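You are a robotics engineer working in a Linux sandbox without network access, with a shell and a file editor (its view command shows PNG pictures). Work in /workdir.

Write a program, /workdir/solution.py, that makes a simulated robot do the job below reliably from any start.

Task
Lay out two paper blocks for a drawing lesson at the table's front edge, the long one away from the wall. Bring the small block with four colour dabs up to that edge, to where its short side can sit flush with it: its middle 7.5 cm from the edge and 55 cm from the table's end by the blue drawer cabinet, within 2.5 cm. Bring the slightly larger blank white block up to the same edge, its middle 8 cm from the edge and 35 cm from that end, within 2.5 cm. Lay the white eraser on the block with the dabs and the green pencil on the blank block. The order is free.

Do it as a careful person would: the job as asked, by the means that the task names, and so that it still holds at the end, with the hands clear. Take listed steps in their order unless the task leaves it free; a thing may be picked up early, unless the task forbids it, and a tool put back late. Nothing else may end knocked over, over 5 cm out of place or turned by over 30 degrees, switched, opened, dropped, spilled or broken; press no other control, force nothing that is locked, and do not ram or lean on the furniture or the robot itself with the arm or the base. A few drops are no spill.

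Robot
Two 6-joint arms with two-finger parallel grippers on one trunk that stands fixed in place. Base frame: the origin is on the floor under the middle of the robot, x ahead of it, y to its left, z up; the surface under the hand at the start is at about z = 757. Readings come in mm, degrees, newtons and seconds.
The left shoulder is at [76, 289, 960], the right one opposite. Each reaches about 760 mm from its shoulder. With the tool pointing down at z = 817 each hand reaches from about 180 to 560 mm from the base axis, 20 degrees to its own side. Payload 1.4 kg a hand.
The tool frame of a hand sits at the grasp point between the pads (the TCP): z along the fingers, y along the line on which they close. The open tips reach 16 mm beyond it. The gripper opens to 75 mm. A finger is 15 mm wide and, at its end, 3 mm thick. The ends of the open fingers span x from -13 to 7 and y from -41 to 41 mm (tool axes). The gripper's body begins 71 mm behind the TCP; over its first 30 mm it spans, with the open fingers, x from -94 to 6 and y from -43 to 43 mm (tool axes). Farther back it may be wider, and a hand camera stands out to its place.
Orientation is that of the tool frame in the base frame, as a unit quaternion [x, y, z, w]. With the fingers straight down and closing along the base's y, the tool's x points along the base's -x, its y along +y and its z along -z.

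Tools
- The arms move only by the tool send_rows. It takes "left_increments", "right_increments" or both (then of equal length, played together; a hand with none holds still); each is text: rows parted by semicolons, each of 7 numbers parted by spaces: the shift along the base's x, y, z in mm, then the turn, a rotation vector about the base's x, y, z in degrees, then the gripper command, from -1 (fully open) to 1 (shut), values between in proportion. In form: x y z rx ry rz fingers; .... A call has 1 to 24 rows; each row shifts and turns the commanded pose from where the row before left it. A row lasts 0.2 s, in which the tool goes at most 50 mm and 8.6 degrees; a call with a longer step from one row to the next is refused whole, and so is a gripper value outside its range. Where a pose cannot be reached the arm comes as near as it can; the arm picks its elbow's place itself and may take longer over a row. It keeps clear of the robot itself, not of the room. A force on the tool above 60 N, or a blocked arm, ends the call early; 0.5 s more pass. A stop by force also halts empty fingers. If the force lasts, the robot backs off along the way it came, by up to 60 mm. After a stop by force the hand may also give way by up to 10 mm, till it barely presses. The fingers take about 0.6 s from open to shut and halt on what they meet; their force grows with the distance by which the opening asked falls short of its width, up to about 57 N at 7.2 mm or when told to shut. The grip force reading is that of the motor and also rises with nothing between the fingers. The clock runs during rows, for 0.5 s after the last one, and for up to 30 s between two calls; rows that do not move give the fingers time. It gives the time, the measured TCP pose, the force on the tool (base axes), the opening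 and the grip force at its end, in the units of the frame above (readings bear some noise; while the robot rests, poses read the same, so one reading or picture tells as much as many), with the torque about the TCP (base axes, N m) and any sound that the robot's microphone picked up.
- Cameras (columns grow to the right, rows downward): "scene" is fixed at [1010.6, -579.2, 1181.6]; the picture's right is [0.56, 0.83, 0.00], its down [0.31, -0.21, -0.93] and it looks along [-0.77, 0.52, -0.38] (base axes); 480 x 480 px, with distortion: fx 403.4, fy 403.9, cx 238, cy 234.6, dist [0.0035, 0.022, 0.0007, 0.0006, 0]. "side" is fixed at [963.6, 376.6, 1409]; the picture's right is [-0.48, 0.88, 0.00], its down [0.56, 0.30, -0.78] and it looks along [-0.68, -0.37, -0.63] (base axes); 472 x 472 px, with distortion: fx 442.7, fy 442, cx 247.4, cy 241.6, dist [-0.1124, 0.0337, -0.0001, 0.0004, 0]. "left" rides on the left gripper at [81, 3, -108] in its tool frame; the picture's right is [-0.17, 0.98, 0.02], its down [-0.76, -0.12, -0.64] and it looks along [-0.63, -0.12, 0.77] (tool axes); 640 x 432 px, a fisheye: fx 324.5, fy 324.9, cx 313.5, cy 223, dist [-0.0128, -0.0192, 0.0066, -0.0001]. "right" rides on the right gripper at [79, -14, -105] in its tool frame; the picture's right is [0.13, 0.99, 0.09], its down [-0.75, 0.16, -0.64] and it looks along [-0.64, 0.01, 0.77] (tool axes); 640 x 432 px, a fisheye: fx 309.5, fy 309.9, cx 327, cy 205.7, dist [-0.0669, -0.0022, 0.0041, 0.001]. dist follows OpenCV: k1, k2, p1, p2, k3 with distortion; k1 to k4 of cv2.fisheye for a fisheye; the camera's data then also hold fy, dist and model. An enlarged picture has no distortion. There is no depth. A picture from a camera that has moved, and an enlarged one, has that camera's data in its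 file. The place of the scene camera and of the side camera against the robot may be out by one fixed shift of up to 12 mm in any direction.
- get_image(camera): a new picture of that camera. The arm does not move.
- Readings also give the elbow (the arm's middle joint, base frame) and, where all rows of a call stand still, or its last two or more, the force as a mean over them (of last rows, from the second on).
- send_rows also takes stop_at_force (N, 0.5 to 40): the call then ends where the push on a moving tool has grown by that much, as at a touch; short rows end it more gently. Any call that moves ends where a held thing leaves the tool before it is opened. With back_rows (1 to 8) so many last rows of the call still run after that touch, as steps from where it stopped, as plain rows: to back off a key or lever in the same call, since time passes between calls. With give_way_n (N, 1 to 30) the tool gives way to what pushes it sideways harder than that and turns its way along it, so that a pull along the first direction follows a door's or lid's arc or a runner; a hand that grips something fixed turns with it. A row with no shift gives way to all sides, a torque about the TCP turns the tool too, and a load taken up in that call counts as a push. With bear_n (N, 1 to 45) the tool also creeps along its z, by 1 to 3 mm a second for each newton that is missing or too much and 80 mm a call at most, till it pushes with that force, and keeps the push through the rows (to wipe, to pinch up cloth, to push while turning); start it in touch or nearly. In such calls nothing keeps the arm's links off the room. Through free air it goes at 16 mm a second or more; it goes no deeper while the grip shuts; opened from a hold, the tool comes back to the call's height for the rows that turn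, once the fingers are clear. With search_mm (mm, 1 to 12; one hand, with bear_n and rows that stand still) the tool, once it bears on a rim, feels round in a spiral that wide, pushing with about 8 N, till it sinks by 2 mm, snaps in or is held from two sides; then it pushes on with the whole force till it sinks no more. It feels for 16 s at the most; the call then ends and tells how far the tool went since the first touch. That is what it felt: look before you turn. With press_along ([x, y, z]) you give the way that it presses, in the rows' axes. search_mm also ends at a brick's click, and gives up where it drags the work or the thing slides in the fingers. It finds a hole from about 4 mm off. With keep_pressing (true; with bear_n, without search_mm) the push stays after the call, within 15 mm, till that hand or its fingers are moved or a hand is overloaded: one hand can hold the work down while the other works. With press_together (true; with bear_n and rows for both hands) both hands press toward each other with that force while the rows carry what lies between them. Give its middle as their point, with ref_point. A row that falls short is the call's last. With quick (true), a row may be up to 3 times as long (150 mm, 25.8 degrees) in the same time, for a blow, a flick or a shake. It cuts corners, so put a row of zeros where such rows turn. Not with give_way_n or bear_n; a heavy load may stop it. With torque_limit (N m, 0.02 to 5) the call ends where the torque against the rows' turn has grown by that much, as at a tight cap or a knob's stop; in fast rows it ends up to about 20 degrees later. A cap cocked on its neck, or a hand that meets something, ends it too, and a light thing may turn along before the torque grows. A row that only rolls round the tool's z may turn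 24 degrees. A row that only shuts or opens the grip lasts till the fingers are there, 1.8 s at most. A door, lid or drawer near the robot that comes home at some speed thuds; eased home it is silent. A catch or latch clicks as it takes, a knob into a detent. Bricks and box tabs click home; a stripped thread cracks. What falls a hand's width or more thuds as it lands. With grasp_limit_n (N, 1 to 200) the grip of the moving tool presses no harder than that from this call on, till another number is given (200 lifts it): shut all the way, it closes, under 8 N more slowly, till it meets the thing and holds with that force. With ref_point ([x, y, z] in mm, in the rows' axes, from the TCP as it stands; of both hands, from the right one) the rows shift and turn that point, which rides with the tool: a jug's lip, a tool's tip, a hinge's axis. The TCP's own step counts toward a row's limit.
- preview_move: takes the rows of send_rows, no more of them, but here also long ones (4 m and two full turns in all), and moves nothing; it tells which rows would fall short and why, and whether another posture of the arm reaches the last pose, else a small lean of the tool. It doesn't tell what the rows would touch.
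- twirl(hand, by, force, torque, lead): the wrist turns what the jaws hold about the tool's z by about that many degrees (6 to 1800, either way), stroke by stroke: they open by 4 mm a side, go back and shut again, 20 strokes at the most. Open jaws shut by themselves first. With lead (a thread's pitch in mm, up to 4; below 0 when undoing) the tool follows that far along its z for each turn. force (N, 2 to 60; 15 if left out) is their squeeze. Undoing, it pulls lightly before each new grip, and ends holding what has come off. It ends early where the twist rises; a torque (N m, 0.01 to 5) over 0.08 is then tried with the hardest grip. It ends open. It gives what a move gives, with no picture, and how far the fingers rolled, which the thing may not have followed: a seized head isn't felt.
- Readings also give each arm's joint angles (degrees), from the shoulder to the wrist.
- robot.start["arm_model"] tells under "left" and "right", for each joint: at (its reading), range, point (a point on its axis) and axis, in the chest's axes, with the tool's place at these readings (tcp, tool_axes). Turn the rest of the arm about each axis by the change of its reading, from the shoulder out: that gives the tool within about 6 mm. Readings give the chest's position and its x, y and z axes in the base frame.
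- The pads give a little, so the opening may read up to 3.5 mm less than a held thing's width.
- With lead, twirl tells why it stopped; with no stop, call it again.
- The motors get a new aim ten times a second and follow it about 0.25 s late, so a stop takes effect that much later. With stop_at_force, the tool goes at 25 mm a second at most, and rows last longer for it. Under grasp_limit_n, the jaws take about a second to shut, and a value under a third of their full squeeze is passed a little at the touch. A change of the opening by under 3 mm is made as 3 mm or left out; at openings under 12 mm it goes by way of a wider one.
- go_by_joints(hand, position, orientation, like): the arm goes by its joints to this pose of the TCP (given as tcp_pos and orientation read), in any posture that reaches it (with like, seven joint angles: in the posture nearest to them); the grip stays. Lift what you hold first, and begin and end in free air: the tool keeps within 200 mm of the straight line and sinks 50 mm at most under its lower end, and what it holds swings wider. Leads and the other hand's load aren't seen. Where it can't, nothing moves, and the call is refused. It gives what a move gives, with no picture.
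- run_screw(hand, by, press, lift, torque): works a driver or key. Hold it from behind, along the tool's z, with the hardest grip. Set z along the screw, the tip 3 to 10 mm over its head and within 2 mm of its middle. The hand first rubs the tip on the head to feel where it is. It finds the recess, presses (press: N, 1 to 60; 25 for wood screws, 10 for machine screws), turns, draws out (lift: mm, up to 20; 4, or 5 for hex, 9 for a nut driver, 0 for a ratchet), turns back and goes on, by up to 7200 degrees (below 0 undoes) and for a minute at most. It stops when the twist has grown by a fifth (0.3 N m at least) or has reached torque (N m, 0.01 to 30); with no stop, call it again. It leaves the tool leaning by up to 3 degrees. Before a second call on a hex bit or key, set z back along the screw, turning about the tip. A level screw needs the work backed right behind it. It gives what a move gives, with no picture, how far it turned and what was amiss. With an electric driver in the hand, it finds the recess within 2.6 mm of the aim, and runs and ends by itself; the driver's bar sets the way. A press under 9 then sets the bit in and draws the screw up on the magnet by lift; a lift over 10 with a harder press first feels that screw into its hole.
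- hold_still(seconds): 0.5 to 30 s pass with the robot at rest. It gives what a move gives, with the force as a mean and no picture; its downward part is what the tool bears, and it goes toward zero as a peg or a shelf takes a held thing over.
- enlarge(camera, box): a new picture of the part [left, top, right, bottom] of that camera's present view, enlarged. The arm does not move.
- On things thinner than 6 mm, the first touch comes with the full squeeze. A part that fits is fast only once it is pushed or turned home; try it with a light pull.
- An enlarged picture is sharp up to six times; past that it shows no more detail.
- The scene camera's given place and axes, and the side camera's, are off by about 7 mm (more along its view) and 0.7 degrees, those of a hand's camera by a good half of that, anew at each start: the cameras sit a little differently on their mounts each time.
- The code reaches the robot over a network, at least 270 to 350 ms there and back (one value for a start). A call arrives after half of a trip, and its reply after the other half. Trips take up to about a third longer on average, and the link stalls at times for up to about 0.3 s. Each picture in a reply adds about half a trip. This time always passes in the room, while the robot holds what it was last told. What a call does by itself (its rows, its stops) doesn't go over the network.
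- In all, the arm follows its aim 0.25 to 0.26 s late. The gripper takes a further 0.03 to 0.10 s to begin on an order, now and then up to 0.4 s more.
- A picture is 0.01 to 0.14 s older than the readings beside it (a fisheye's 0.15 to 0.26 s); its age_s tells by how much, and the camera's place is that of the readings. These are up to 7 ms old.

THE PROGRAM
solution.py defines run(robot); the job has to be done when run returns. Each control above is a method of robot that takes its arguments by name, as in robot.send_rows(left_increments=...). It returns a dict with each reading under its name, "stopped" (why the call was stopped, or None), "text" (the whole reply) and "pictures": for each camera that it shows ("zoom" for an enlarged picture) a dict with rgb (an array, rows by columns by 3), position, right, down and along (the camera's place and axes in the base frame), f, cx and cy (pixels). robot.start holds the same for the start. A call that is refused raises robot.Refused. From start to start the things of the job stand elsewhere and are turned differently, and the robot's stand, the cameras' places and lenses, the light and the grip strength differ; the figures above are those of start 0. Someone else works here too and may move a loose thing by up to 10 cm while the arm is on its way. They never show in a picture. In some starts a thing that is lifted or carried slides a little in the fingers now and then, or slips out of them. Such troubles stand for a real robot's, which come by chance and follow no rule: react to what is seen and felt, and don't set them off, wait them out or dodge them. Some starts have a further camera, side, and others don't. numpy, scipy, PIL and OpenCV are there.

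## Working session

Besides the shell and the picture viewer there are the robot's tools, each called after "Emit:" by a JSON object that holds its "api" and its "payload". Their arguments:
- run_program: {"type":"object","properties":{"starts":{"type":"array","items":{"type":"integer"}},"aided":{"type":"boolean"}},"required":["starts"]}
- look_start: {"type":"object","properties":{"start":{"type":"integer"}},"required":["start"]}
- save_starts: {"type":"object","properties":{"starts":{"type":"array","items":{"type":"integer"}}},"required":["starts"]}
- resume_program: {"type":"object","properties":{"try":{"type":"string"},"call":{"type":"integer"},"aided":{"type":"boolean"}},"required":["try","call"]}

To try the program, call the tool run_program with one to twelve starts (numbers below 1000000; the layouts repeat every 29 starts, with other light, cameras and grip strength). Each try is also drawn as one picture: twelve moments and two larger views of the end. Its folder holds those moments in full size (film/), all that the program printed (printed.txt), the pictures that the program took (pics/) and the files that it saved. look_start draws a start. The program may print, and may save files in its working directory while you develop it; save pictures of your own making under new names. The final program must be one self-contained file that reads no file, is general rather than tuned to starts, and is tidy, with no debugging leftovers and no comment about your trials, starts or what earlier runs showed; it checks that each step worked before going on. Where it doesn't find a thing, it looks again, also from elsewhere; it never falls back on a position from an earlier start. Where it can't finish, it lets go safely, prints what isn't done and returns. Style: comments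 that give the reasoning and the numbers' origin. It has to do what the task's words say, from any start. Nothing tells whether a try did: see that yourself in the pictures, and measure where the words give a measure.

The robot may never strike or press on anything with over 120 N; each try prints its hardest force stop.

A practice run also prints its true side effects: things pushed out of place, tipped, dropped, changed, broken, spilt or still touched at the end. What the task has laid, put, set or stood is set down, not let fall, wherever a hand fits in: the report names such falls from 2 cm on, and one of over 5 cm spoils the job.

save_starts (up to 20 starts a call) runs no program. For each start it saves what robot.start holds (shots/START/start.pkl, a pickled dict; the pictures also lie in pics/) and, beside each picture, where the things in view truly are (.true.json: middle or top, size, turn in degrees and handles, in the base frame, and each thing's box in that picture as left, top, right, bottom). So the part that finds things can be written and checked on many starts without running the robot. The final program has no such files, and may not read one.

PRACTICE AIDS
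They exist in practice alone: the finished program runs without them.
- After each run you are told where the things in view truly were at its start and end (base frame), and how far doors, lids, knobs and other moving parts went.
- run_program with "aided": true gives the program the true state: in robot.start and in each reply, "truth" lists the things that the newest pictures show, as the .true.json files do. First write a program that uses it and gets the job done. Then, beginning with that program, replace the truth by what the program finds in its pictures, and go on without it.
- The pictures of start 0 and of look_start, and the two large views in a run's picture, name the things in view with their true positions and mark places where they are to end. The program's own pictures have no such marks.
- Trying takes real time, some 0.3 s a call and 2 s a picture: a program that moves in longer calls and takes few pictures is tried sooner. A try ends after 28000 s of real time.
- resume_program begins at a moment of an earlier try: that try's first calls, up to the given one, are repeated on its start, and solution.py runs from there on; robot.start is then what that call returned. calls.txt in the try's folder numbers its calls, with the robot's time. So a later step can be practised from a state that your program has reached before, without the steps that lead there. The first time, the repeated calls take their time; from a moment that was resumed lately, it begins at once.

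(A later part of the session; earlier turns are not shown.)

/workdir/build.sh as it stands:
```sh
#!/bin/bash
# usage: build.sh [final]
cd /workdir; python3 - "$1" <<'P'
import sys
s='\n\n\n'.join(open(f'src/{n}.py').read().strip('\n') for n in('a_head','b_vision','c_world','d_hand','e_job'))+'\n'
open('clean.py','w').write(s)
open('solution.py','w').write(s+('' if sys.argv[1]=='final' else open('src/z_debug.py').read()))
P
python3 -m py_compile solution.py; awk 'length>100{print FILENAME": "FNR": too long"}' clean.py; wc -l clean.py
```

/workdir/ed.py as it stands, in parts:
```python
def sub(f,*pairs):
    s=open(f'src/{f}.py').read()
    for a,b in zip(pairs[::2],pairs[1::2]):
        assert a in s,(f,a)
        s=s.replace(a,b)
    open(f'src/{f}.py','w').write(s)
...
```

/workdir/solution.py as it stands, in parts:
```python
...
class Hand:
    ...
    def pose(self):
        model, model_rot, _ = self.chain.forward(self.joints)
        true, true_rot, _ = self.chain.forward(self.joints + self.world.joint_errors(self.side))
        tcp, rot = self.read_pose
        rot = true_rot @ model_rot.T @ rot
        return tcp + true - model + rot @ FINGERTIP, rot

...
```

```bash
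cd /workdir && cat src/e_job.py
```

```text
# ----------------------------------------------------------------------------------- the job

class Job:
    """One hand works at a time; the other waits at its own side."""

    HOVER = 50  # the last look before a touch; here a degree of error makes only 1 mm
    # A load clears a block's 8 mm in spite of the arm's sag, yet cannot fall far if it slips.
    CARRY = 24
    PUSH_GAP = 66  # fingertips well apart, yet 15 mm within the ends of a short side
    JAWS = {ERASER: 44, PENCIL: 32}  # 12 mm to spare on either side

    def __init__(self, robot):
        self.world = World(robot.start)
        self.left, self.right = (Hand(robot, self.world, side) for side in ("left", "right"))
        self.hand = self.right
        self.troubles = (Unfinished, robot.Refused)
        self.undone, self.moves = set(SIZE), dict.fromkeys(SIZE, 0)
        self.follows = {}  # by block: whether it went along with the fingers in its last drag

    # Looking

    def park(self):
        """Wait high before the shoulder, over the floor or the table's edge."""
        self.hand.go(np.r_[self.hand.shoulder * (1, 1.1) + (190, 0), self.world.height + 210],
                     POINTING_DOWN, gap=0)

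    def use(self, hand):
        if hand is not self.hand:
            self.park()
            self.hand = hand

    def nearest_hand(self, *points, bonus=0):
        """The hand with the shortest reach to all the points; the one at work has a bonus."""
        return min(self.left, self.right, key=lambda hand: max(
            distance(hand.shoulder, xy) for xy in points) - bonus * (hand is self.hand))

    def look_at(self, xy, away, yaw=None):
        """Point the shut fingers at a spot from this far, so that they do not hide it."""
        hand, spot = self.hand, np.r_[xy, self.world.height]
        for rot in leanings(hand.bearing(xy) if yaw is None else yaw, hand.bearing(xy)):
            if hand.reaches([(spot - away * rot[:, 2], rot)]):
                hand.go(spot - away * rot[:, 2], rot, gap=0)
                return True
        return False

    def look(self, names=(DABBED, BLANK, ERASER, PENCIL), rough=False):
        """Take a picture; gives those of the named things that it shows."""
        picture = self.hand.picture()
        if rough:  # this arm's errors are not known yet
            self.world.see_table(picture, 60, 5)
            self.world.see_table(picture, 40, 4)
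        self.world.see_table(picture)
        return [name for name in names if self.world.see(picture, name)]

    def survey(self):
        """Find the table's corner, then follow its front edge with each hand."""
        world = self.world
        self.use(self.left)
        for x, y, yaw in ((250, 260, 0), (300, 340, 0), (220, 340, 15), (300, 180, -15)):
            self.hand.go(np.array([x, y, world.height + 225]), turn(yaw * UP) @ POINTING_DOWN, 0)
            picture = self.hand.picture()
            if len(world.see_table(picture, 150, 4)) == 2:
                break
        else:
            raise Unfinished("the table's corner by the cabinet was not found")
        # Views at several wrist angles separate the joints' errors. Both hands see the blocks,
        # which ties the right one to the far corner.
        for hand, along, yaw in ((self.left, -180, 20), (self.left, -450, -20),
                                 (self.right, -850, 0), (self.right, -600, 20)):
            self.use(hand)
            if self.look_at(to_base(world.table, (50, along)), 220, yaw):
                self.look(rough=True)

    def search(self, name, spots, away):
        for xy in spots:
            self.use(self.nearest_hand(xy, bonus=40))
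            if self.look_at(xy, away) and name in self.look():
                return True
        return False

    def find(self, name):
        """Look for a thing where it was last, then round about, then all along the table."""
        world, known = self.world, self.world.place(name)
        about = [(0, 0), (90, 0), (-30, 90), (-30, -90)]
        if known and (self.search(name, [known.xy], 140)
                      or self.search(name, known.xy + about, 220)):
            return True
        world.forget(name)
        spots = [(inward, along) for inward in (120, 230, 40) for along in range(-120, -1100, -230)]
        if self.search(name, to_base(world.table, spots), 220):
            return True
        print(f"The {name} was not found.")
        return False

    def reach(self, name, plan):
        """Put the fingers down at a thing as plan() says, following it if someone moves it."""
        hand, world = self.hand, self.world
        doubted = None
        for _ in range(5):
            before = world.place(name)
            tip, rot, gap = plan()
            hand.go(tip + self.HOVER * UP, rot, gap)
            if not self.look([name]):
                break
            if not alike(world.place(name), before, 15, 12):
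                continue
            before = world.place(name)
            hand.touch(*plan()[:2])
            # The eraser shows badly in the hand's shadow; the jaws' gap will tell instead. A
            # thing found unmoved after a doubt was only badly seen, too.
            leeway = 18 if name == PENCIL else 9
            if (name == ERASER or alike(before, doubted, 10, 8)
                    or self.look([name]) and alike(world.place(name), before, leeway, 15)):
                return
            doubted = before
            world.note(name, before)
            self.rise()
        raise Unfinished(f"the {name} is not where it was seen")

    def rise(self):
        self.hand.unload()
        self.hand.nudge(self.HOVER * UP, step=20)

    # Sliding a block

    def riders(self, block):
        world = self.world
        return [item for item in LIES_ON
                if world.place(item) and world.clearance(world.place(item).xy, [block]) < 0]

    def room(self, block, place):
        """How far a block at this place would be from the things that lie on the table."""
        others = set(SIZE) - {block, *self.riders(block)}
        return self.world.clearance(area_points(place, SIZE[block], 7), others).min()

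    def route(self, name):
        """Places of a block on a short way to its goal past the other things."""
        world = self.world
        start, goal = world.place(name), world.goal(name)
        inward, along = to_local(world.table, start.xy)
        # No detour leads further in, where the sketchbook lies, or out over the edge.
        corners = [to_base(world.table, (x, y)) for x in np.linspace(90, max(inward, 90), 5)
                   for y in np.linspace(along, 2 * GOAL[name][1] - along, 9)]
        ways = [way_through(start, corner, goal) for corner in [start.xy] + corners]
        return min(ways, key=lambda places: sum(
            1 + max(10 - self.room(name, place), 0) for place in places))

    def note_slide(self, name, place):
        """A block has gone on to this place, with what lies on it."""
        world, start = self.world, self.world.place(name)
        for item in self.riders(name):
            xy, yaw = world.place(item)
            world.note(item, Place(to_base(place, to_local(start, xy)),
                                   yaw + place.yaw - start.yaw))
        world.note(name, place)

    def plan_press(self, name):
        """Spread fingertips on the near half of a block, so that it trails them steadily."""
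        hand, world, place = self.hand, self.world, self.world.place(name)
        for along in (-25, -45, 0, -58, 25, 45):
            xy = to_base(Place(place.xy, wrap(place.yaw)), (along, 0))
            tip = np.r_[xy, world.height + SIZE[name][2]]
            # Closing across the arm's plane, a lean gives the most reach.
            for yaw in (hand.bearing(xy), wrap(place.yaw)):
                fingers = to_base(Place(xy, yaw), [(0, FULL_GAP / 2), (0, -FULL_GAP / 2)])
                if (world.clearance(fingers, LIES_ON).min() < 12
                        or world.clearance(fingers, [name]).max() > -6):
                    continue
                for rot in leanings(yaw, yaw):
                    above = tip + (self.HOVER + 15) * UP
                    if hand.reaches([(above, rot), carried(above, rot, place, world.goal(name))]):
                        return tip, rot, FULL_GAP
        raise Unfinished(f"the {name} is out of reach")

    def drag(self, name):
        """Draw a block toward its goal under the fingertips, and see whether it went along."""
        world = self.world
        self.use(self.nearest_hand(world.place(name).xy, world.goal(name).xy))
        self.reach(name, lambda: self.plan_press(name))
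        hand = self.hand
        hand.feel(SIZE[name][2])
        hand.nudge(-4 * UP, still=1)
        start, (tip, rot), places = world.place(name), hand.pose, self.route(name)
        if not self.follows.get(name):  # only so far that slipping fingers stay on it
            places[1:] = takewhile(lambda place: world.clearance(
                carried(tip, rot, start, place)[0][:2], [name]) < -8, places[1:])
        for place in places + places[-1:] * 2:  # the arm trails, so let it catch up
            # 18 mm of lag press with some 9 N, against which the block's weight hardly counts.
            hand.steer(*carried(tip, rot, start, place), np.clip(hand.lag - 18, -3, 3), gain=1)
            self.note_slide(name, place)
        self.rise()
        self.follows[name] = self.find(name) and alike(world.place(name), places[-1], 8, 5)

    def push_route(self, name, angle):
        """A block's places as it is pushed level with its goal, or as far as the way is free.

        It goes square to the fingertips, at this angle to its length, and turns by 1 degree in
        3 mm at the most, or it would slip along them.
        """
        world = self.world
        start, goal = world.place(name), world.goal(name)
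        ahead = to_local(Place(start.xy, goal.yaw + angle), goal.xy)[0]
        count, least_room = int(ahead / 12) + 1, min(8, self.room(name, start) - 1)
        places, xy, twist = [], start.xy, wrap(goal.yaw - start.yaw)
        for step in range(1, count + 1):
            turned = np.clip(twist, -4 * step, 4 * step) if step < count else twist
            xy = xy + ahead / count * axes(goal.yaw - twist + turned + angle)[0]
            if ahead < 2 or self.room(name, Place(xy, start.yaw + turned)) < least_room:
                break
            places.append(Place(xy, start.yaw + turned))
        return places

    def plan_push(self, name, hand):
        """The push on the far side or on a long side that takes a block nearest to its goal.

        Gives the spot to come down at, the pose at the block and the block's places, or None.
        """
        world, plans = self.world, []
        start, goal = world.place(name), world.goal(name)
        length, width, thickness = SIZE[name]
        for angle, depth in ((180, length / 2), (90, width / 2), (-90, width / 2)):
            course = goal.yaw + wrap(start.yaw - goal.yaw) + angle
            side = Place(start.xy - depth * axes(course)[0], course)
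            # The fingers, 8 mm wide at their ends, come down clear of this block and the rest.
            room, back = max((min(back, world.clearance(to_base(side, [
                (-back, self.PUSH_GAP / 2), (-back, -self.PUSH_GAP / 2)]), SIZE).min()), back)
                for back in (16, 13, 10))
            places = self.push_route(name, angle)
            if room < 8 or not places:
                continue
            yaw = hand.bearing(side.xy) + wrap(course - hand.bearing(side.xy))
            for rot in leanings(yaw, yaw):
                # Leaning over the block, they meet its top edge first.
                overhang = thickness * max(0, -axes(course)[0] @ rot[:2, 2] / -rot[2, 2])
                landing, tip = at_height(to_base(side, [(-overhang - back, 0), (-overhang - 5, 0)]),
                                         world.height)
                above = (self.HOVER + 15) * UP
                if hand.reaches([(landing + above, rot),
                                 carried(tip + above, rot, start, places[-1])]):
                    plans.append((landing, tip, rot, places))
                    break
        return min(plans, key=lambda plan: distance(plan[3][-1].xy, goal.xy), default=None)

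    def push(self, name, hand):
        """Push a block toward its goal by one of its sides, if this hand can."""
        if not self.plan_push(name, hand):
            return False
        if hand is not self.hand:  # a hand's own picture cancels most of its errors
            self.use(hand)
            if not (self.look_at(self.world.place(name).xy, 140) and name in self.look()
                    and self.plan_push(name, hand)):
                return False
        landing, tip, rot, places = self.plan_push(name, hand)
        hand.go(landing + self.HOVER * UP, rot, self.PUSH_GAP)
        hand.touch(landing, rot)
        hand.feel(0)
        # On the table the fingertips would stick and jump, so they stay 2.5 mm above it.
        start, level = self.world.place(name), hand.pose[0][2] + 2.5
        hand.unload()
        end = carried(tip, rot, start, places[-1])[0]
        for place in [start] + places + places[-1:] * 8:
            rise = max(0.6 * (level - hand.pose[0][2]), hand.lag - 7)
            hand.steer(*carried(tip, rot, start, place), rise, gain=0.6)
            self.note_slide(name, place)
            if (end - hand.pose[0]) @ unit(end - tip) < 3:  # an overshoot cannot be taken back
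                break
        self.rise()
        return True

    def slide(self, name):
        """Drag a block, unless it has shown that it holds to the table better than to fingers."""
        hands = (self.hand, self.left if self.hand is self.right else self.right)
        if self.follows.get(name, True) or not any(self.push(name, hand) for hand in hands):
            self.drag(name)

    # Laying the eraser or the pencil

    def plan_grip(self, name):
        """Fingertips on the surface beside a thing's middle, or as near it as there is room."""
        hand, world, place = self.hand, self.world, self.world.place(name)
        gap, options = self.JAWS[name], []
        for along in np.linspace(-0.25, 0.25, 7) * SIZE[name][0]:
            for across in (0, -5, 5):
                xy = to_base(place, (along, across))
                fingers = to_base(Place(xy, place.yaw), [(0, gap / 2), (0, -gap / 2)])
                beside = [other for other in SIZE
                          if other != name and world.clearance(xy, [other]) > 0]
                crowding = max(0, 8 - world.clearance(fingers, beside).min())
                options.append((10 * crowding + abs(along) + 4 * abs(across), xy))
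        xy = min(options, key=lambda option: option[0])[1]
        tip = np.r_[xy, world.surface(xy)]
        # Of the two ways round, the one with the camera toward the shoulder; in doubt, as now.
        middle = hand.bearing(xy)
        middle += np.clip(wrap(heading(-hand.pose[1][:, 0]) - middle, 360), -10, 10)
        for rot in leanings(middle + wrap(place.yaw - middle), hand.bearing(xy)):
            if hand.reaches([(tip + (self.HOVER + 10) * UP, rot)]):
                return tip, rot, gap
        raise Unfinished(f"the {name} is out of reach")

    def plan_release(self, name):
        """The pose that centres the held thing on its block, level as it was picked up."""
        hand, world = self.hand, self.world
        (tip, rot), block = hand.pose, world.place(LIES_ON[name])
        tip = np.r_[tip[:2], world.surface(block.xy)]
        # The jaws have centred and squared the thing, but not shifted it lengthwise.
        jaws = Place(tip[:2], heading(rot[:, 1]) - 90)
        held = Place(to_base(jaws, (to_local(jaws, world.place(name).xy)[0], 0)), jaws.yaw)
        # The pencil is longer than the block but fits along a diagonal.
        slants = (-33, 33, 147, -147) if name == PENCIL else (0, 90, -90, 180)
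        for slant in sorted(slants, key=lambda angle: abs(
                wrap(block.yaw + angle - hand.bearing(block.xy), 360))):
            pose = carried(tip, rot, held, Place(block.xy, block.yaw + slant), period=360)
            if hand.reaches([pose, (pose[0] + (self.HOVER + 10) * UP, pose[1])]):
                return pose
        raise Unfinished(f"the {LIES_ON[name]} is out of reach")

    def lay(self, name):
        world = self.world
        self.use(self.nearest_hand(world.place(name).xy, world.place(LIES_ON[name]).xy))
        self.reach(name, lambda: self.plan_grip(name))
        hand = self.hand
        hand.load = name
        hand.set_gap(0)
        hand.check_load()
        (start, start_rot), (end, end_rot) = hand.pose, self.plan_release(name)
        hand.unload()
        level = start[2] - world.surface(start[:2]) + world.height + self.CARRY
        spin, count = turn_between(start_rot, end_rot), int(distance(start, end) / 50) + 2
        for share in np.linspace(0, 1, count + 1):
            tip = start + share * (end - start)
            hand.steer(tip, turn(share * spin) @ start_rot, level - hand.pose[0][2], gain=1)
            self.note_load()
            hand.check_load()
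        hand.touch(end, end_rot)
        self.release()
        world.note(name, Place(world.place(LIES_ON[name]).xy, world.place(name).yaw))

    def note_load(self):
        tip, rot = self.hand.pose
        self.world.note(self.hand.load, Place(tip[:2], heading(rot[:, 1]) - 90))

    def release(self):
        """Let go of what has been set down; fingers that still pressed would drag the block."""
        hand = self.hand
        self.note_load()
        hand.unload()
        hand.load = None
        hand.set_gap(hand.reading[f"{hand.side}_finger_gap"] + 16)
        hand.nudge(self.HOVER * UP, step=12)
        for block in BLOCKS:
            if self.world.clearance(hand.pose[0][:2], [block]) < 0:
                self.world.note(block, self.world.place(block))

    # The whole

    def back_off(self):
        """After a failed step: set down what is held, and get clear of the table."""
        hand = self.hand
        tip, rot = hand.pose
        if hand.holds:
            hand.touch(np.r_[tip[:2], self.world.surface(tip[:2])], rot)
            self.release()
        hand.load = None
        if hand.pose[0][2] < self.world.height + self.HOVER:
            self.rise()

    def in_place(self, name, shift=8, angle=6):
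        place = self.world.place(name)
        if place is None:
            return False
        if name in BLOCKS:
            return alike(place, self.world.goal(name), shift, angle)
        # Well on the block: all of the eraser, and the middle three quarters of the pencil.
        part = area_points(place, np.multiply(SIZE[name], 0.75 if name == PENCIL else 1.2), 10)
        return self.world.clearance(part, [LIES_ON[name]]).max() < 0

    def settle(self, name):
        """Move a thing till a fresh picture shows it in place; tells whether it already was."""
        for attempt in range(9):
            try:
                if not self.find(name):
                    break
                # Aim well within the task's 25 mm, but do not fuss for ever.
                if self.in_place(name, *((8, 4) if self.moves[name] < 5 else (15, 12))):
                    self.undone.discard(name)
                    return attempt == 0
                if attempt < 8:
                    self.moves[name] += 1
                    (self.slide if name in BLOCKS else self.lay)(name)
            except self.troubles as trouble:
                print(f"{name}: {trouble}")
                self.back_off()
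        self.undone.add(name)
        return False

    def do(self):
        self.survey()
        for name in SIZE:  # any of them may be in a block's way
            if self.world.place(name) is None:
                self.find(name)
        for _ in range(4):  # till one whole round finds nothing to do
            if all([self.settle(name) for name in SIZE if LIES_ON.get(name) not in self.undone]):
                return


def run(robot):
    job = Job(robot)
    for step in (job.do, job.back_off, job.park):
        try:
            step()
        except job.troubles as trouble:
            print(trouble)
    if job.undone:
        print("Not done: " + ", ".join(f"the {name} is not in place" for name in job.undone))
```

```bash
cd /workdir && cat src/z_debug.py slip.py brief.py score.py ed.py && python3 slip.py 012
```

```text
# ---- development only
import pickle as _pk, time as _time, traceback as _tb
np.set_printoptions(precision=1, suppress=True, linewidth=220)
_OUT = open('out.txt', 'w'); _LOG = []; _OPS = []; _IN = [0]; _run = run; _print = print
def _p(*a): _print(*a, file=_OUT, flush=True)
def print(*a): _print(*a); _p('PRINT', *a)
def _f(v):
    if isinstance(v, Place): return '(%.0f %.0f %.1f)' % (*v.xy, v.yaw)
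    if isinstance(v, np.ndarray): return '' if v.ndim == 2 else str(v)
    if isinstance(v, (tuple, list)): return '[' + ' '.join(_f(x) for x in v) + ']'
    return '' if callable(v) else str(v)
class _Rec:
    def __init__(s, r): s.r = r; s.start = r.start; s.Refused = r.Refused; _LOG.append(('start', {}, r.start))
    def __getattr__(s, n):
        def f(**k):
            r = getattr(s.r, n)(**k); _LOG.append((n, k, r)); return r
        return f
def _wrap(c, n, after=None, before=False):
    g = getattr(c, n)
    def f(s, *a, **k):
        if before: _p(n.upper(), _f(a), 'call', len(_LOG))
        r = g(s, *a, **k)
        if after: after(s, a, r)
        return r
    setattr(c, n, f)
def _nudged(s, a, r):
    R = s.reading; h = s.side
    _p('    ', h[0], 't', R['t'], 'tip', s.pose[0], 'lag', s.read_pose[0] - s.aim[0], turn_between(s.aim[1], s.read_pose[1]), 'F', np.array(R[h + '_wrist_force']), 'gap', R[h + '_finger_gap'], R[h + '_gripper_force'], R['stopped'] or '', '' if r else 'RESET', *[l for l in R['text'].split('\n') if 'reach' in l or 'sound' in l or 'heard' in l])
def _seen(s, a, r):
    if r: p = s.place(a[1]); _p('      saw', a[1], _f(p), 'table', _f(Place(to_local(s.table, p.xy), wrap(p.yaw - s.table.yaw))), len([l for l in s.lines[a[0]] if l[0] == a[1]]))
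    _LOG[-1][1].setdefault('seen', {})[a[1]] = (r, s.place(a[1]) and tuple(s.place(a[1]))); _LOG[-1][1].update(cam=(a[0].position, a[0].axes), table=tuple(s.table), z=s.height)
def _tab(s, a, r):
    _p('   PIC', len(_LOG) - 1, a[0].side, 'edges', r, 'table', _f(s.table), '%.1f' % s.height, 'dq', s.joint_errors(a[0].side)); _LOG[-1][1].update(cam=(a[0].position, a[0].axes), table=tuple(s.table), z=s.height)
_wrap(Hand, 'nudge', _nudged); _wrap(World, 'see', _seen); _wrap(World, 'see_table', _tab)
for _n in ('find', 'drag', 'lay', 'release', 'back_off', 'rise', 'park'): _wrap(Job, _n, before=True)
_wrap(Hand, 'touch', lambda s, a, r: _p('  TOUCHED', s.pose[0] - a[0], 'lean %.0f' % np.degrees(np.arccos(-a[1][2, 2] * .999))), True)
_ns = Job.note_slide; _rs = Job.rise; _SL = []
def _nsl(s, name, place): _SL.append((name, s.world.place(name), place, __import__('sys')._getframe(1).f_code.co_name)); _ns(s, name, place)
def _rsl(s):
    if _SL: _p('  LEAD', _SL[0][3], _SL[0][0], s.hand.side, _f([Place(to_local(s.world.table, p.xy), wrap(p.yaw - s.world.table.yaw)) for p in (_SL[0][1], _SL[-1][2])]), len(_SL)); _SL.clear()
    _rs(s)
Job.note_slide = _nsl; Job.rise = _rsl
#FORCE
def _op(n, conv):
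    g = getattr(World, n, None)
    if g is None: return
    def f(s, *a, **k):
        top = not _IN[0]; e = [n, len(_LOG) - 1, conv(s, a), k] if top else None
        _IN[0] += 1
        try: r = g(s, *a, **k)
        finally: _IN[0] -= 1
        if top: _OPS.append(e + [(r, _loc(s, s.place(a[1]))) if n == 'see' else r])
        return r
    setattr(World, n, f)
def _loc(s, p): return p and (to_local(s.table, p.xy), p.yaw - s.table.yaw)
_op('see_table', lambda s, a: a[1:]); _op('see', lambda s, a: a[1:]); _op('note', lambda s, a: (a[0], _loc(s, a[1]))); _op('feel', lambda s, a: a)
def run(robot):
    try: _run(_Rec(robot))
    except Exception: _p(_tb.format_exc()); raise
    finally: _p('CPU', _time.process_time(), 'calls', len(_LOG)); _pk.dump(_LOG, open('rec.pkl', 'wb')); _pk.dump(_OPS, open('ops.pkl', 'wb'))
import sys,glob,re,numpy as np
num=lambda s:[float(x) for x in re.findall(r'-?\d+\.?\d*',s)]
for d in [d for a in sys.argv[1:] for d in sorted(glob.glob(f'runs/{a}_*'),key=lambda s:int(s.split('start')[1]))]:
    o=[]
    for ch in open(d+'/out.txt').read().split('LEAD ')[1:]:
        h=ch.split('\n')[0]; w=h.split(); nm=w[1]+' block'; v=num(h); g=np.array((80,-350,0) if nm[0]=='b' else (75,-550,0))
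        saw=[num(l.split('table')[1])[:3] for l in ch.split('\n') if 'saw '+nm in l][:1] or [[0,0,0]]
        o.append('%s%s%s(%.0f %.0f %.0f)>(%.0f %.0f %.0f)'%(w[0][0].upper(),nm[0],w[3][0],*(np.array(v[3:6])-v[:3]),*(np.array(saw[0])-v[3:6])))
    print(d[5:].replace('start',''),' '.join(o).replace('-0','0'))
import sys,glob,re
for d in [d for a in sys.argv[1:] for d in sorted(glob.glob(f'runs/{a}' if '_' in a else f'runs/{a}_*'),key=lambda s:int(s.split('start')[1]))]:
    o=[]; last=0
    for l in open(d+'/out.txt'):
        w=l.split()
        if not w: continue
        if w[0] in('FIND','DRAG','LAY'): o.append(' '+(w[0][0].lower() if w[0]=='FIND' else w[0][0])+w[1][1])
        elif w[0]=='PIC': o.append('.'*(w[1]!=last)); last=w[1]
        elif w[0]=='TOUCHED':
            v=[float(x) for x in re.findall(r'-?\d+\.?\d*',l)]; o.append('T' if abs(v[2])<5.5 and (v[0]**2+v[1]**2)<49 else 'T(%.0f,%.0f,%.0f)'%tuple(v[:3]))
        elif w[0]=='LEAD': o.append('r' if w[1]=='drag' else 'P')
        elif w[0]=='RISE': o.append('^')
        elif w[0]=='RELEASE': o.append('o')
        elif w[0]=='PRINT': o.append(' <'+' '.join(w[1:]).split(': ',1)[-1][:60]+'>')
        elif 'RESET' in l: o.append('!')
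        elif w[0]=='Traceback': o.append(' CRASH')
    print(d[5:],''.join(o))
"""stdin lines: start  dab_x dab_y  tab_x tab_y tab_yaw  bl_x bl_y"""
import sys,numpy as np
import clean as S
for l in sys.stdin:
    s,dx,dy,tx,ty,a,bx,by=map(float,l.split()); t=S.Place(S.to_base(S.Place(np.array([tx,ty]),a+90),(-130,850)),a+90)
    d=S.to_local(t,(dx,dy))-(75,-550); b=S.to_local(t,(bx,by))-(80,-350)
    print('%d dabbed %+.0f %+.0f (%.0f)  blank %+.0f %+.0f (%.0f)'%(s,*d,np.hypot(*d),*b,np.hypot(*b)))
def sub(f,*pairs):
    s=open(f'src/{f}.py').read()
    for a,b in zip(pairs[::2],pairs[1::2]):
        assert a in s,(f,a)
        s=s.replace(a,b)
    open(f'src/{f}.py','w').write(s)
def between(f,a,b,new):
    s=open(f'src/{f}.py').read(); i=s.index(a); j=s.index(b,i) if b else len(s)
    open(f'src/{f}.py','w').write(s[:i]+new+s[j:])
012_0 Pbl(-149 0 -4)>(-1 3 0) Pbl(0 54 0)>(2 6 0) Pdr(6 168 19)>(-1 -7 0) Pdr(-95 0 0)>(-8 -1 0) Pdr(0 9 0)>(0 -8 0) Pdr(0 8 0)>(0 -8 0) Pdr(0 8 0)>(-1 -6 0)
012_13 Pbr(-105 0 0)>(0 3 0) Pbr(0 48 0)>(2 1 -1) Pdr(0 69 0)>(-15 22 0) Pdr(-25 0 0)>(-3 2 0) Pdr(0 -22 0)>(1 -1 0)
012_14 Dbl(-41 35 0)>(13 -11 1) Pbl(-136 0 -2)>(3 -1 0) Pbl(0 119 0)>(5 4 0) Pbl(-8 0 0)>(-3 -1 0) Pdr(-121 0 -1)>(-1 2 0) Pdr(0 92 0)>(1 1 -1)
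012_21 Pbl(-130 0 0)>(2 0 0) Pbl(0 22 0)>(-1 2 0) Pdr(0 89 0)>(2 -56 -6) Pdr(-89 0 6)>(-1 -3 0) Pdr(0 59 0)>(4 -11 -6) Pdr(0 11 6)>(1 -2 -2)
012_34 Pbl(-181 4 14)>(-1 3 0) Pbl(0 -56 0)>(1 -1 0) Pdr(-106 0 0)>(-3 -3 1) Pdr(0 23 -1)>(-1 -8 0) Pdr(0 7 0)>(0 -8 0) Pdr(0 7 0)>(2 -6 0)
012_57 Pbl(-119 0 0)>(107 67 -4) Pbl(-107 0 4)>(-2 0 0) Pbl(0 -44 0)>(2 -1 1) Pdr(-151 0 7)>(-2 -3 0) Pdr(0 -32 0)>(0 -6 0)
```

```bash
cd /workdir && python3 - <<'P'
from ed import *
sub('e_job','so they stay 2.5 mm above it','so they stay 1.5 mm above it','hand.pose[0][2] + 2.5','hand.pose[0][2] + 1.5','hand.lag - 7)','hand.lag - 8)')
P
./build.sh; grep -c FORCE solution.py
```

```text
1255 clean.py
1
```

Emit:
{"api": "run_program", "payload": {"starts": [13,15,20,6,38,40,41,42,43,44,45,46]}}

```text
start 13: the program ran to its end; ended at 570 s after 400 calls; force stops 0; side effects: none; picture: runs/013_start13/film.png
truly, at the start (base frame, mm): postcard block middle [388.0, -191.0, 764.0], turned -96.0 degrees; painting table front top [379.0, -419.0, 760.0], turned -96.0 degrees; sketch block middle [481.0, 22.0, 764.0], turned -96.0 degrees; eraser middle [479.0, -390.0, 766.0], turned -94.0 degrees; sketching pencil middle [398.0, 272.0, 764.0], turned -5.0 degrees; round brush middle [585.0, -415.0, 775.0], turned 84.0 degrees
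truly, at the end (base frame, mm): postcard block middle [354.0, -115.0, 764.0], turned -96.0 degrees; painting table front top [379.0, -419.0, 760.0], turned -96.0 degrees; sketch block middle [374.0, 86.0, 764.0], turned -96.0 degrees; eraser middle [353.0, -116.0, 774.0], turned -6.0 degrees; sketching pencil middle [378.0, 83.0, 772.0], turned -39.0 degrees; round brush middle [585.0, -415.0, 775.0], turned 84.0 degrees
truly, parts that move: sketchbook cover turns from 0 (shut) to 180 (open) degrees: 180 at the start, 180 to 180 on the way, 180 at the end; painted page turns from 0 (shut) to 180 (open) degrees: -0 at the start, -0 to -0 on the way, -0 at the end

start 15: the program ran to its end; ended at 343 s after 253 calls; force stops 0; side effects: none; picture: runs/013_start15/film.png
truly, at the start (base frame, mm): postcard block middle [511.0, -60.0, 771.0], turned -89.0 degrees; painting table front top [402.0, -342.0, 768.0], turned -95.0 degrees; sketch block middle [517.0, 154.0, 771.0], turned -95.0 degrees; eraser middle [485.0, -242.0, 773.0], turned -91.0 degrees; sketching pencil middle [556.0, 316.0, 771.0], turned -107.0 degrees; round brush middle [607.0, -335.0, 782.0], turned 85.0 degrees; crimson paint pan middle [630.0, -508.0, 776.0], turned -101.0 degrees; ochre yellow paint pan middle [621.0, -552.0, 776.0], turned -100.0 degrees; forest green paint pan middle [613.0, -596.0, 776.0], turned -101.0 degrees; white paint pan middle [605.0, -640.0, 776.0], turned -100.0 degrees; rose madder paint pan middle [657.0, -512.0, 776.0], turned -101.0 degrees; lemon yellow paint pan middle [648.0, -556.0, 776.0], turned -100.0 degrees
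truly, at the end (base frame, mm): postcard block middle [372.0, -33.0, 771.0], turned -92.0 degrees; painting table front top [402.0, -342.0, 768.0], turned -95.0 degrees; sketch block middle [399.0, 162.0, 771.0], turned -95.0 degrees; eraser middle [368.0, -29.0, 781.0], turned 177.0 degrees; sketching pencil middle [391.0, 166.0, 779.0], turned 142.0 degrees; round brush middle [607.0, -335.0, 782.0], turned 85.0 degrees
truly, parts that move: sketchbook cover turns from 0 (shut) to 180 (open) degrees: 180 at the start, 180 to 180 on the way, 180 at the end; painted page turns from 0 (shut) to 180 (open) degrees: -0 at the start, -0 to -0 on the way, -0 at the end

start 20: the program ran to its end; ended at 374 s after 272 calls; force stops 0; side effects: none; picture: runs/013_start20/film.png
truly, at the start (base frame, mm): postcard block middle [389.0, -178.0, 756.0], turned -91.0 degrees; painting table front top [354.0, -395.0, 752.0], turned -91.0 degrees; sketch block middle [399.0, 96.0, 756.0], turned -91.0 degrees; eraser middle [422.0, -360.0, 758.0], turned -113.0 degrees; sketching pencil middle [320.0, 327.0, 755.0], turned 86.0 degrees; round brush middle [566.0, -357.0, 766.0], turned 84.0 degrees; sketchbook cover middle [724.0, -137.0, 753.0], turned to 180.0 degrees (shut 0.0, open 180.0); painted page middle [704.0, -366.0, 760.0], turned to -0.0 degrees (shut 0.0, open 180.0); sketchbook middle [704.0, -362.0, 761.0], turned -95.0 degrees
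truly, at the end (base frame, mm): postcard block middle [305.0, -93.0, 756.0], turned -92.0 degrees; painting table front top [354.0, -395.0, 752.0], turned -91.0 degrees; sketch block middle [312.0, 108.0, 756.0], turned -91.0 degrees; eraser middle [301.0, -95.0, 766.0], turned 177.0 degrees; sketching pencil middle [320.0, 106.0, 763.0], turned -34.0 degrees; round brush middle [566.0, -357.0, 766.0], turned 84.0 degrees
truly, parts that move: sketchbook cover turns from 0 (shut) to 180 (open) degrees: 180 at the start, 180 to 180 on the way, 180 at the end; painted page turns from 0 (shut) to 180 (open) degrees: -0 at the start, -0 to -0 on the way, -0 at the end

start 6: the program ran to its end; ended at 405 s after 306 calls; force stops 0; side effects: none; picture: runs/013_start6/film.png
truly, at the start (base frame, mm): postcard block middle [495.0, -191.0, 759.0], turned -76.0 degrees; painting table front top [400.0, -393.0, 755.0], turned -91.0 degrees; sketch block middle [511.0, 92.0, 759.0], turned -104.0 degrees; eraser middle [423.0, -336.0, 761.0], turned 64.0 degrees; sketching pencil middle [433.0, 254.0, 758.0], turned -135.0 degrees; crimson paint pan middle [595.0, -550.0, 764.0], turned -102.0 degrees; ochre yellow paint pan middle [585.0, -594.0, 764.0], turned -102.0 degrees; forest green paint pan middle [576.0, -638.0, 764.0], turned -102.0 degrees; round brush middle [605.0, -371.0, 770.0], turned 89.0 degrees; white paint pan middle [566.0, -681.0, 764.0], turned -102.0 degrees
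truly, at the end (base frame, mm): postcard block middle [345.0, -90.0, 759.0], turned -88.0 degrees; painting table front top [400.0, -393.0, 755.0], turned -91.0 degrees; sketch block middle [352.0, 108.0, 759.0], turned -92.0 degrees; eraser middle [347.0, -89.0, 769.0], turned 3.0 degrees; sketching pencil middle [341.0, 117.0, 766.0], turned 146.0 degrees; round brush middle [605.0, -371.0, 770.0], turned 89.0 degrees
truly, parts that move: sketchbook cover turns from 0 (shut) to 180 (open) degrees: 180 at the start, 180 to 180 on the way, 180 at the end; painted page turns from 0 (shut) to 180 (open) degrees: -0 at the start, -0 to -0 on the way, -0 at the end

start 38: the program ran to its end; ended at 404 s after 268 calls; force stops 0; side effects: none; picture: runs/013_start38/film.png
truly, at the start (base frame, mm): postcard block middle [558.0, -110.0, 761.0], turned -99.0 degrees; painting table front top [438.0, -312.0, 757.0], turned -91.0 degrees; sketch block middle [512.0, 164.0, 761.0], turned -91.0 degrees; eraser middle [385.0, -187.0, 763.0], turned -136.0 degrees; sketching pencil middle [542.0, 337.0, 760.0], turned -74.0 degrees; ochre yellow paint pan middle [647.0, -510.0, 765.0], turned -99.0 degrees; forest green paint pan middle [640.0, -555.0, 765.0], turned -99.0 degrees; crimson paint pan middle [655.0, -466.0, 765.0], turned -99.0 degrees; white paint pan middle [633.0, -598.0, 765.0], turned -99.0 degrees; lemon yellow paint pan middle [675.0, -514.0, 765.0], turned -99.0 degrees; pine green paint pan middle [667.0, -560.0, 765.0], turned -99.0 degrees; rose madder paint pan middle [682.0, -470.0, 765.0], turned -99.0 degrees; blue grey paint pan middle [660.0, -605.0, 765.0], turned -99.0 degrees; round brush middle [662.0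, -290.0, 771.0], turned 90.0 degrees; olive green paint pan middle [701.0, -520.0, 765.0], turned -99.0 degrees; black paint pan middle [694.0, -565.0, 765.0], turned -99.0 degrees
truly, at the end (base frame, mm): postcard block middle [394.0, -2.0, 761.0], turned -91.0 degrees; painting table front top [438.0, -312.0, 757.0], turned -91.0 degrees; sketch block middle [405.0, 186.0, 761.0], turned -91.0 degrees; eraser middle [389.0, 1.0, 771.0], turned 179.0 degrees; sketching pencil middle [405.0, 180.0, 768.0], turned -34.0 degrees; round brush middle [662.0, -290.0, 771.0], turned 90.0 degrees
truly, parts that move: sketchbook cover turns from 0 (shut) to 180 (open) degrees: 180 at the start, 180 to 180 on the way, 180 at the end; painted page turns from 0 (shut) to 180 (open) degrees: -0 at the start, -0 to -0 on the way, -0 at the end

start 40: the program ran to its end; ended at 406 s after 290 calls; force stops 0; side effects: none; picture: runs/013_start40/film.png
truly, at the start (base frame, mm): postcard block middle [423.0, -129.0, 762.0], turned -89.0 degrees; painting table front top [385.0, -369.0, 758.0], turned -89.0 degrees; sketch block middle [490.0, 100.0, 762.0], turned -79.0 degrees; eraser middle [457.0, -346.0, 764.0], turned -87.0 degrees; sketching pencil middle [453.0, 337.0, 761.0], turned 100.0 degrees; round brush middle [631.0, -322.0, 772.0], turned 91.0 degrees; sketchbook cover middle [762.0, -85.0, 760.0], turned to 180.0 degrees (shut 0.0, open 180.0); sketchbook middle [769.0, -310.0, 767.0], turned -88.0 degrees; painted page middle [769.0, -314.0, 766.0], turned to -0.0 degrees (shut 0.0, open 180.0)
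truly, at the end (base frame, mm): postcard block middle [327.0, -72.0, 762.0], turned -89.0 degrees; painting table front top [385.0, -369.0, 758.0], turned -89.0 degrees; sketch block middle [329.0, 127.0, 762.0], turned -90.0 degrees; eraser middle [328.0, -75.0, 772.0], turned 1.0 degrees; sketching pencil middle [322.0, 129.0, 769.0], turned 147.0 degrees; round brush middle [631.0, -322.0, 772.0], turned 91.0 degrees
truly, parts that move: sketchbook cover turns from 0 (shut) to 180 (open) degrees: 180 at the start, 180 to 180 on the way, 180 at the end; painted page turns from 0 (shut) to 180 (open) degrees: -0 at the start, -0 to -0 on the way, -0 at the end; craft dryer switch slides from 0 (shut) to 12 (open) mm: 0 at the start, 0 to 0 on the way, 0 at the end

start 41: the program ran to its end; ended at 344 s after 250 calls; force stops 0; side effects: none; picture: runs/013_start41/film.png
truly, at the start (base frame, mm): postcard block middle [461.0, 50.0, 774.0], turned -80.0 degrees; painting table front top [395.0, -272.0, 770.0], turned -86.0 degrees; sketch block middle [455.0, 257.0, 774.0], turned -92.0 degrees; eraser middle [394.0, -244.0, 776.0], turned -177.0 degrees; sketching pencil middle [276.0, 429.0, 773.0], turned 8.0 degrees; round brush middle [544.0, -216.0, 784.0], turned 88.0 degrees
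truly, at the end (base frame, mm): postcard block middle [319.0, 23.0, 774.0], turned -86.0 degrees; painting table front top [395.0, -272.0, 770.0], turned -86.0 degrees; sketch block middle [315.0, 224.0, 774.0], turned -86.0 degrees; eraser middle [313.0, 19.0, 784.0], turned -86.0 degrees; sketching pencil middle [318.0, 221.0, 781.0], turned -30.0 degrees; round brush middle [544.0, -216.0, 784.0], turned 88.0 degrees
truly, parts that move: sketchbook cover turns from 0 (shut) to 180 (open) degrees: 180 at the start, 180 to 180 on the way, 180 at the end; painted page turns from 0 (shut) to 180 (open) degrees: -0 at the start, -0 to -0 on the way, -0 at the end
blank block: the blank block is not where it was seen

start 42: the program ran to its end; ended at 339 s after 234 calls; force stops 0; side effects: none; picture: runs/013_start42/film.png
truly, at the start (base frame, mm): postcard block middle [388.0, -191.0, 764.0], turned -96.0 degrees; painting table front top [379.0, -419.0, 760.0], turned -96.0 degrees; sketch block middle [481.0, 22.0, 764.0], turned -96.0 degrees; eraser middle [479.0, -390.0, 766.0], turned -94.0 degrees; sketching pencil middle [398.0, 272.0, 764.0], turned -5.0 degrees; round brush middle [585.0, -415.0, 775.0], turned 84.0 degrees
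truly, at the end (base frame, mm): postcard block middle [356.0, -118.0, 764.0], turned -97.0 degrees; painting table front top [379.0, -419.0, 760.0], turned -96.0 degrees; sketch block middle [384.0, 79.0, 764.0], turned -96.0 degrees; eraser middle [359.0, -120.0, 774.0], turned -7.0 degrees; sketching pencil middle [389.0, 78.0, 772.0], turned -40.0 degrees; round brush middle [585.0, -415.0, 775.0], turned 84.0 degrees
truly, parts that move: sketchbook cover turns from 0 (shut) to 180 (open) degrees: 180 at the start, 180 to 180 on the way, 180 at the end; painted page turns from 0 (shut) to 180 (open) degrees: -0 at the start, -0 to -0 on the way, -0 at the end

start 43: the program ran to its end; ended at 377 s after 239 calls; force stops 0; side effects: none; picture: runs/013_start43/film.png
truly, at the start (base frame, mm): postcard block middle [499.0, -108.0, 769.0], turned -88.0 degrees; painting table front top [436.0, -314.0, 765.0], turned -89.0 degrees; sketch block middle [545.0, 46.0, 769.0], turned -88.0 degrees; eraser middle [483.0, -299.0, 771.0], turned 149.0 degrees; sketching pencil middle [528.0, 309.0, 768.0], turned 95.0 degrees; ochre yellow paint pan middle [663.0, -504.0, 773.0], turned -96.0 degrees; crimson paint pan middle [667.0, -459.0, 773.0], turned -96.0 degrees; round brush middle [640.0, -287.0, 780.0], turned 91.0 degrees
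truly, at the end (base frame, mm): postcard block middle [381.0, -17.0, 769.0], turned -87.0 degrees; painting table front top [436.0, -314.0, 765.0], turned -89.0 degrees; sketch block middle [386.0, 182.0, 769.0], turned -90.0 degrees; eraser middle [379.0, -22.0, 779.0], turned -177.0 degrees; sketching pencil middle [376.0, 188.0, 776.0], turned 147.0 degrees; round brush middle [640.0, -287.0, 780.0], turned 91.0 degrees
truly, parts that move: sketchbook cover turns from 0 (shut) to 180 (open) degrees: 180 at the start, 180 to 180 on the way, 180 at the end; painted page turns from 0 (shut) to 180 (open) degrees: -0 at the start, -0 to -0 on the way, -0 at the end

start 44: the program ran to its end; ended at 406 s after 290 calls; force stops 0; side effects: none; picture: runs/013_start44/film.png
truly, at the start (base frame, mm): postcard block middle [511.0, -60.0, 771.0], turned -89.0 degrees; painting table front top [402.0, -342.0, 768.0], turned -95.0 degrees; sketch block middle [517.0, 154.0, 771.0], turned -95.0 degrees; eraser middle [485.0, -242.0, 773.0], turned -91.0 degrees; sketching pencil middle [556.0, 316.0, 771.0], turned -107.0 degrees; round brush middle [607.0, -335.0, 782.0], turned 85.0 degrees
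truly, at the end (base frame, mm): postcard block middle [378.0, -45.0, 771.0], turned -95.0 degrees; painting table front top [402.0, -342.0, 768.0], turned -95.0 degrees; sketch block middle [403.0, 164.0, 771.0], turned -95.0 degrees; eraser middle [381.0, -48.0, 781.0], turned 174.0 degrees; sketching pencil middle [391.0, 173.0, 779.0], turned 142.0 degrees; round brush middle [607.0, -335.0, 782.0], turned 85.0 degrees
truly, parts that move: sketchbook cover turns from 0 (shut) to 180 (open) degrees: 180 at the start, 180 to 180 on the way, 180 at the end; painted page turns from 0 (shut) to 180 (open) degrees: -0 at the start, -0 to -0 on the way, -0 at the end

start 45: the program ran to its end; ended at 339 s after 234 calls; force stops 0; side effects: none; picture: runs/013_start45/film.png
truly, at the start (base frame, mm): postcard block middle [482.0, 14.0, 768.0], turned -93.0 degrees; painting table front top [408.0, -340.0, 764.0], turned -93.0 degrees; sketch block middle [549.0, 208.0, 768.0], turned -112.0 degrees; eraser middle [413.0, -331.0, 770.0], turned -120.0 degrees; sketching pencil middle [470.0, 411.0, 767.0], turned -161.0 degrees; round brush middle [598.0, -262.0, 778.0], turned 80.0 degrees; crimson paint pan middle [641.0, -499.0, 772.0], turned -99.0 degrees; ochre yellow paint pan middle [634.0, -543.0, 772.0], turned -98.0 degrees; forest green paint pan middle [628.0, -587.0, 772.0], turned -99.0 degrees
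truly, at the end (base frame, mm): postcard block middle [371.0, -36.0, 768.0], turned -94.0 degrees; painting table front top [408.0, -340.0, 764.0], turned -93.0 degrees; sketch block middle [391.0, 165.0, 768.0], turned -94.0 degrees; eraser middle [374.0, -37.0, 778.0], turned 177.0 degrees; sketching pencil middle [380.0, 173.0, 775.0], turned 143.0 degrees; round brush middle [598.0, -262.0, 778.0], turned 80.0 degrees
truly, parts that move: sketchbook cover turns from 0 (shut) to 180 (open) degrees: 180 at the start, 180 to 180 on the way, 180 at the end; painted page turns from 0 (shut) to 180 (open) degrees: -0 at the start, -0 to -0 on the way, -0 at the end

start 46: the program ran to its end; ended at 342 s after 241 calls; force stops 0; side effects: none; picture: runs/013_start46/film.png
truly, at the start (base frame, mm): postcard block middle [495.0, -125.0, 755.0], turned -88.0 degrees; painting table front top [446.0, -300.0, 751.0], turned -88.0 degrees; sketch block middle [539.0, 62.0, 755.0], turned -83.0 degrees; eraser middle [509.0, -270.0, 757.0], turned 11.0 degrees; sketching pencil middle [528.0, 364.0, 755.0], turned -167.0 degrees; white paint pan middle [622.0, -547.0, 760.0], turned -97.0 degrees; forest green paint pan middle [628.0, -503.0, 760.0], turned -97.0 degrees; ochre yellow paint pan middle [633.0, -458.0, 760.0], turned -97.0 degrees; crimson paint pan middle [639.0, -414.0, 760.0], turned -97.0 degrees; blue grey paint pan middle [649.0, -552.0, 760.0], turned -97.0 degrees; pine green paint pan middle [655.0, -507.0, 760.0], turned -97.0 degrees; lemon yellow paint pan middle [660.0, -461.0, 760.0], turned -97.0 degrees; rose madder paint pan middle [666.0, -416.0, 760.0], turned -97.0 degrees; raw umber paint pan middle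 [676.0, -555.0, 760.0], turned -97.0 degrees; black paint pan middle [682.0, -511.0, 760.0], turned -97.0 degrees; olive green paint pan middle [687.0, -466.0, 760.0], turned -97.0 degrees
truly, at the end (base frame, mm): postcard block middle [383.0, -4.0, 755.0], turned -88.0 degrees; painting table front top [446.0, -300.0, 751.0], turned -88.0 degrees; sketch block middle [383.0, 192.0, 755.0], turned -88.0 degrees; eraser middle [384.0, -7.0, 765.0], turned 2.0 degrees; sketching pencil middle [373.0, 198.0, 763.0], turned 148.0 degrees; crimson paint pan middle [639.0, -414.0, 760.0], turned -97.0 degrees
truly, parts that move: sketchbook cover turns from 0 (shut) to 180 (open) degrees: 180 at the start, 180 to 180 on the way, 180 at the end; painted page turns from 0 (shut) to 180 (open) degrees: -0 at the start, -0 to -0 on the way, -0 at the end
```

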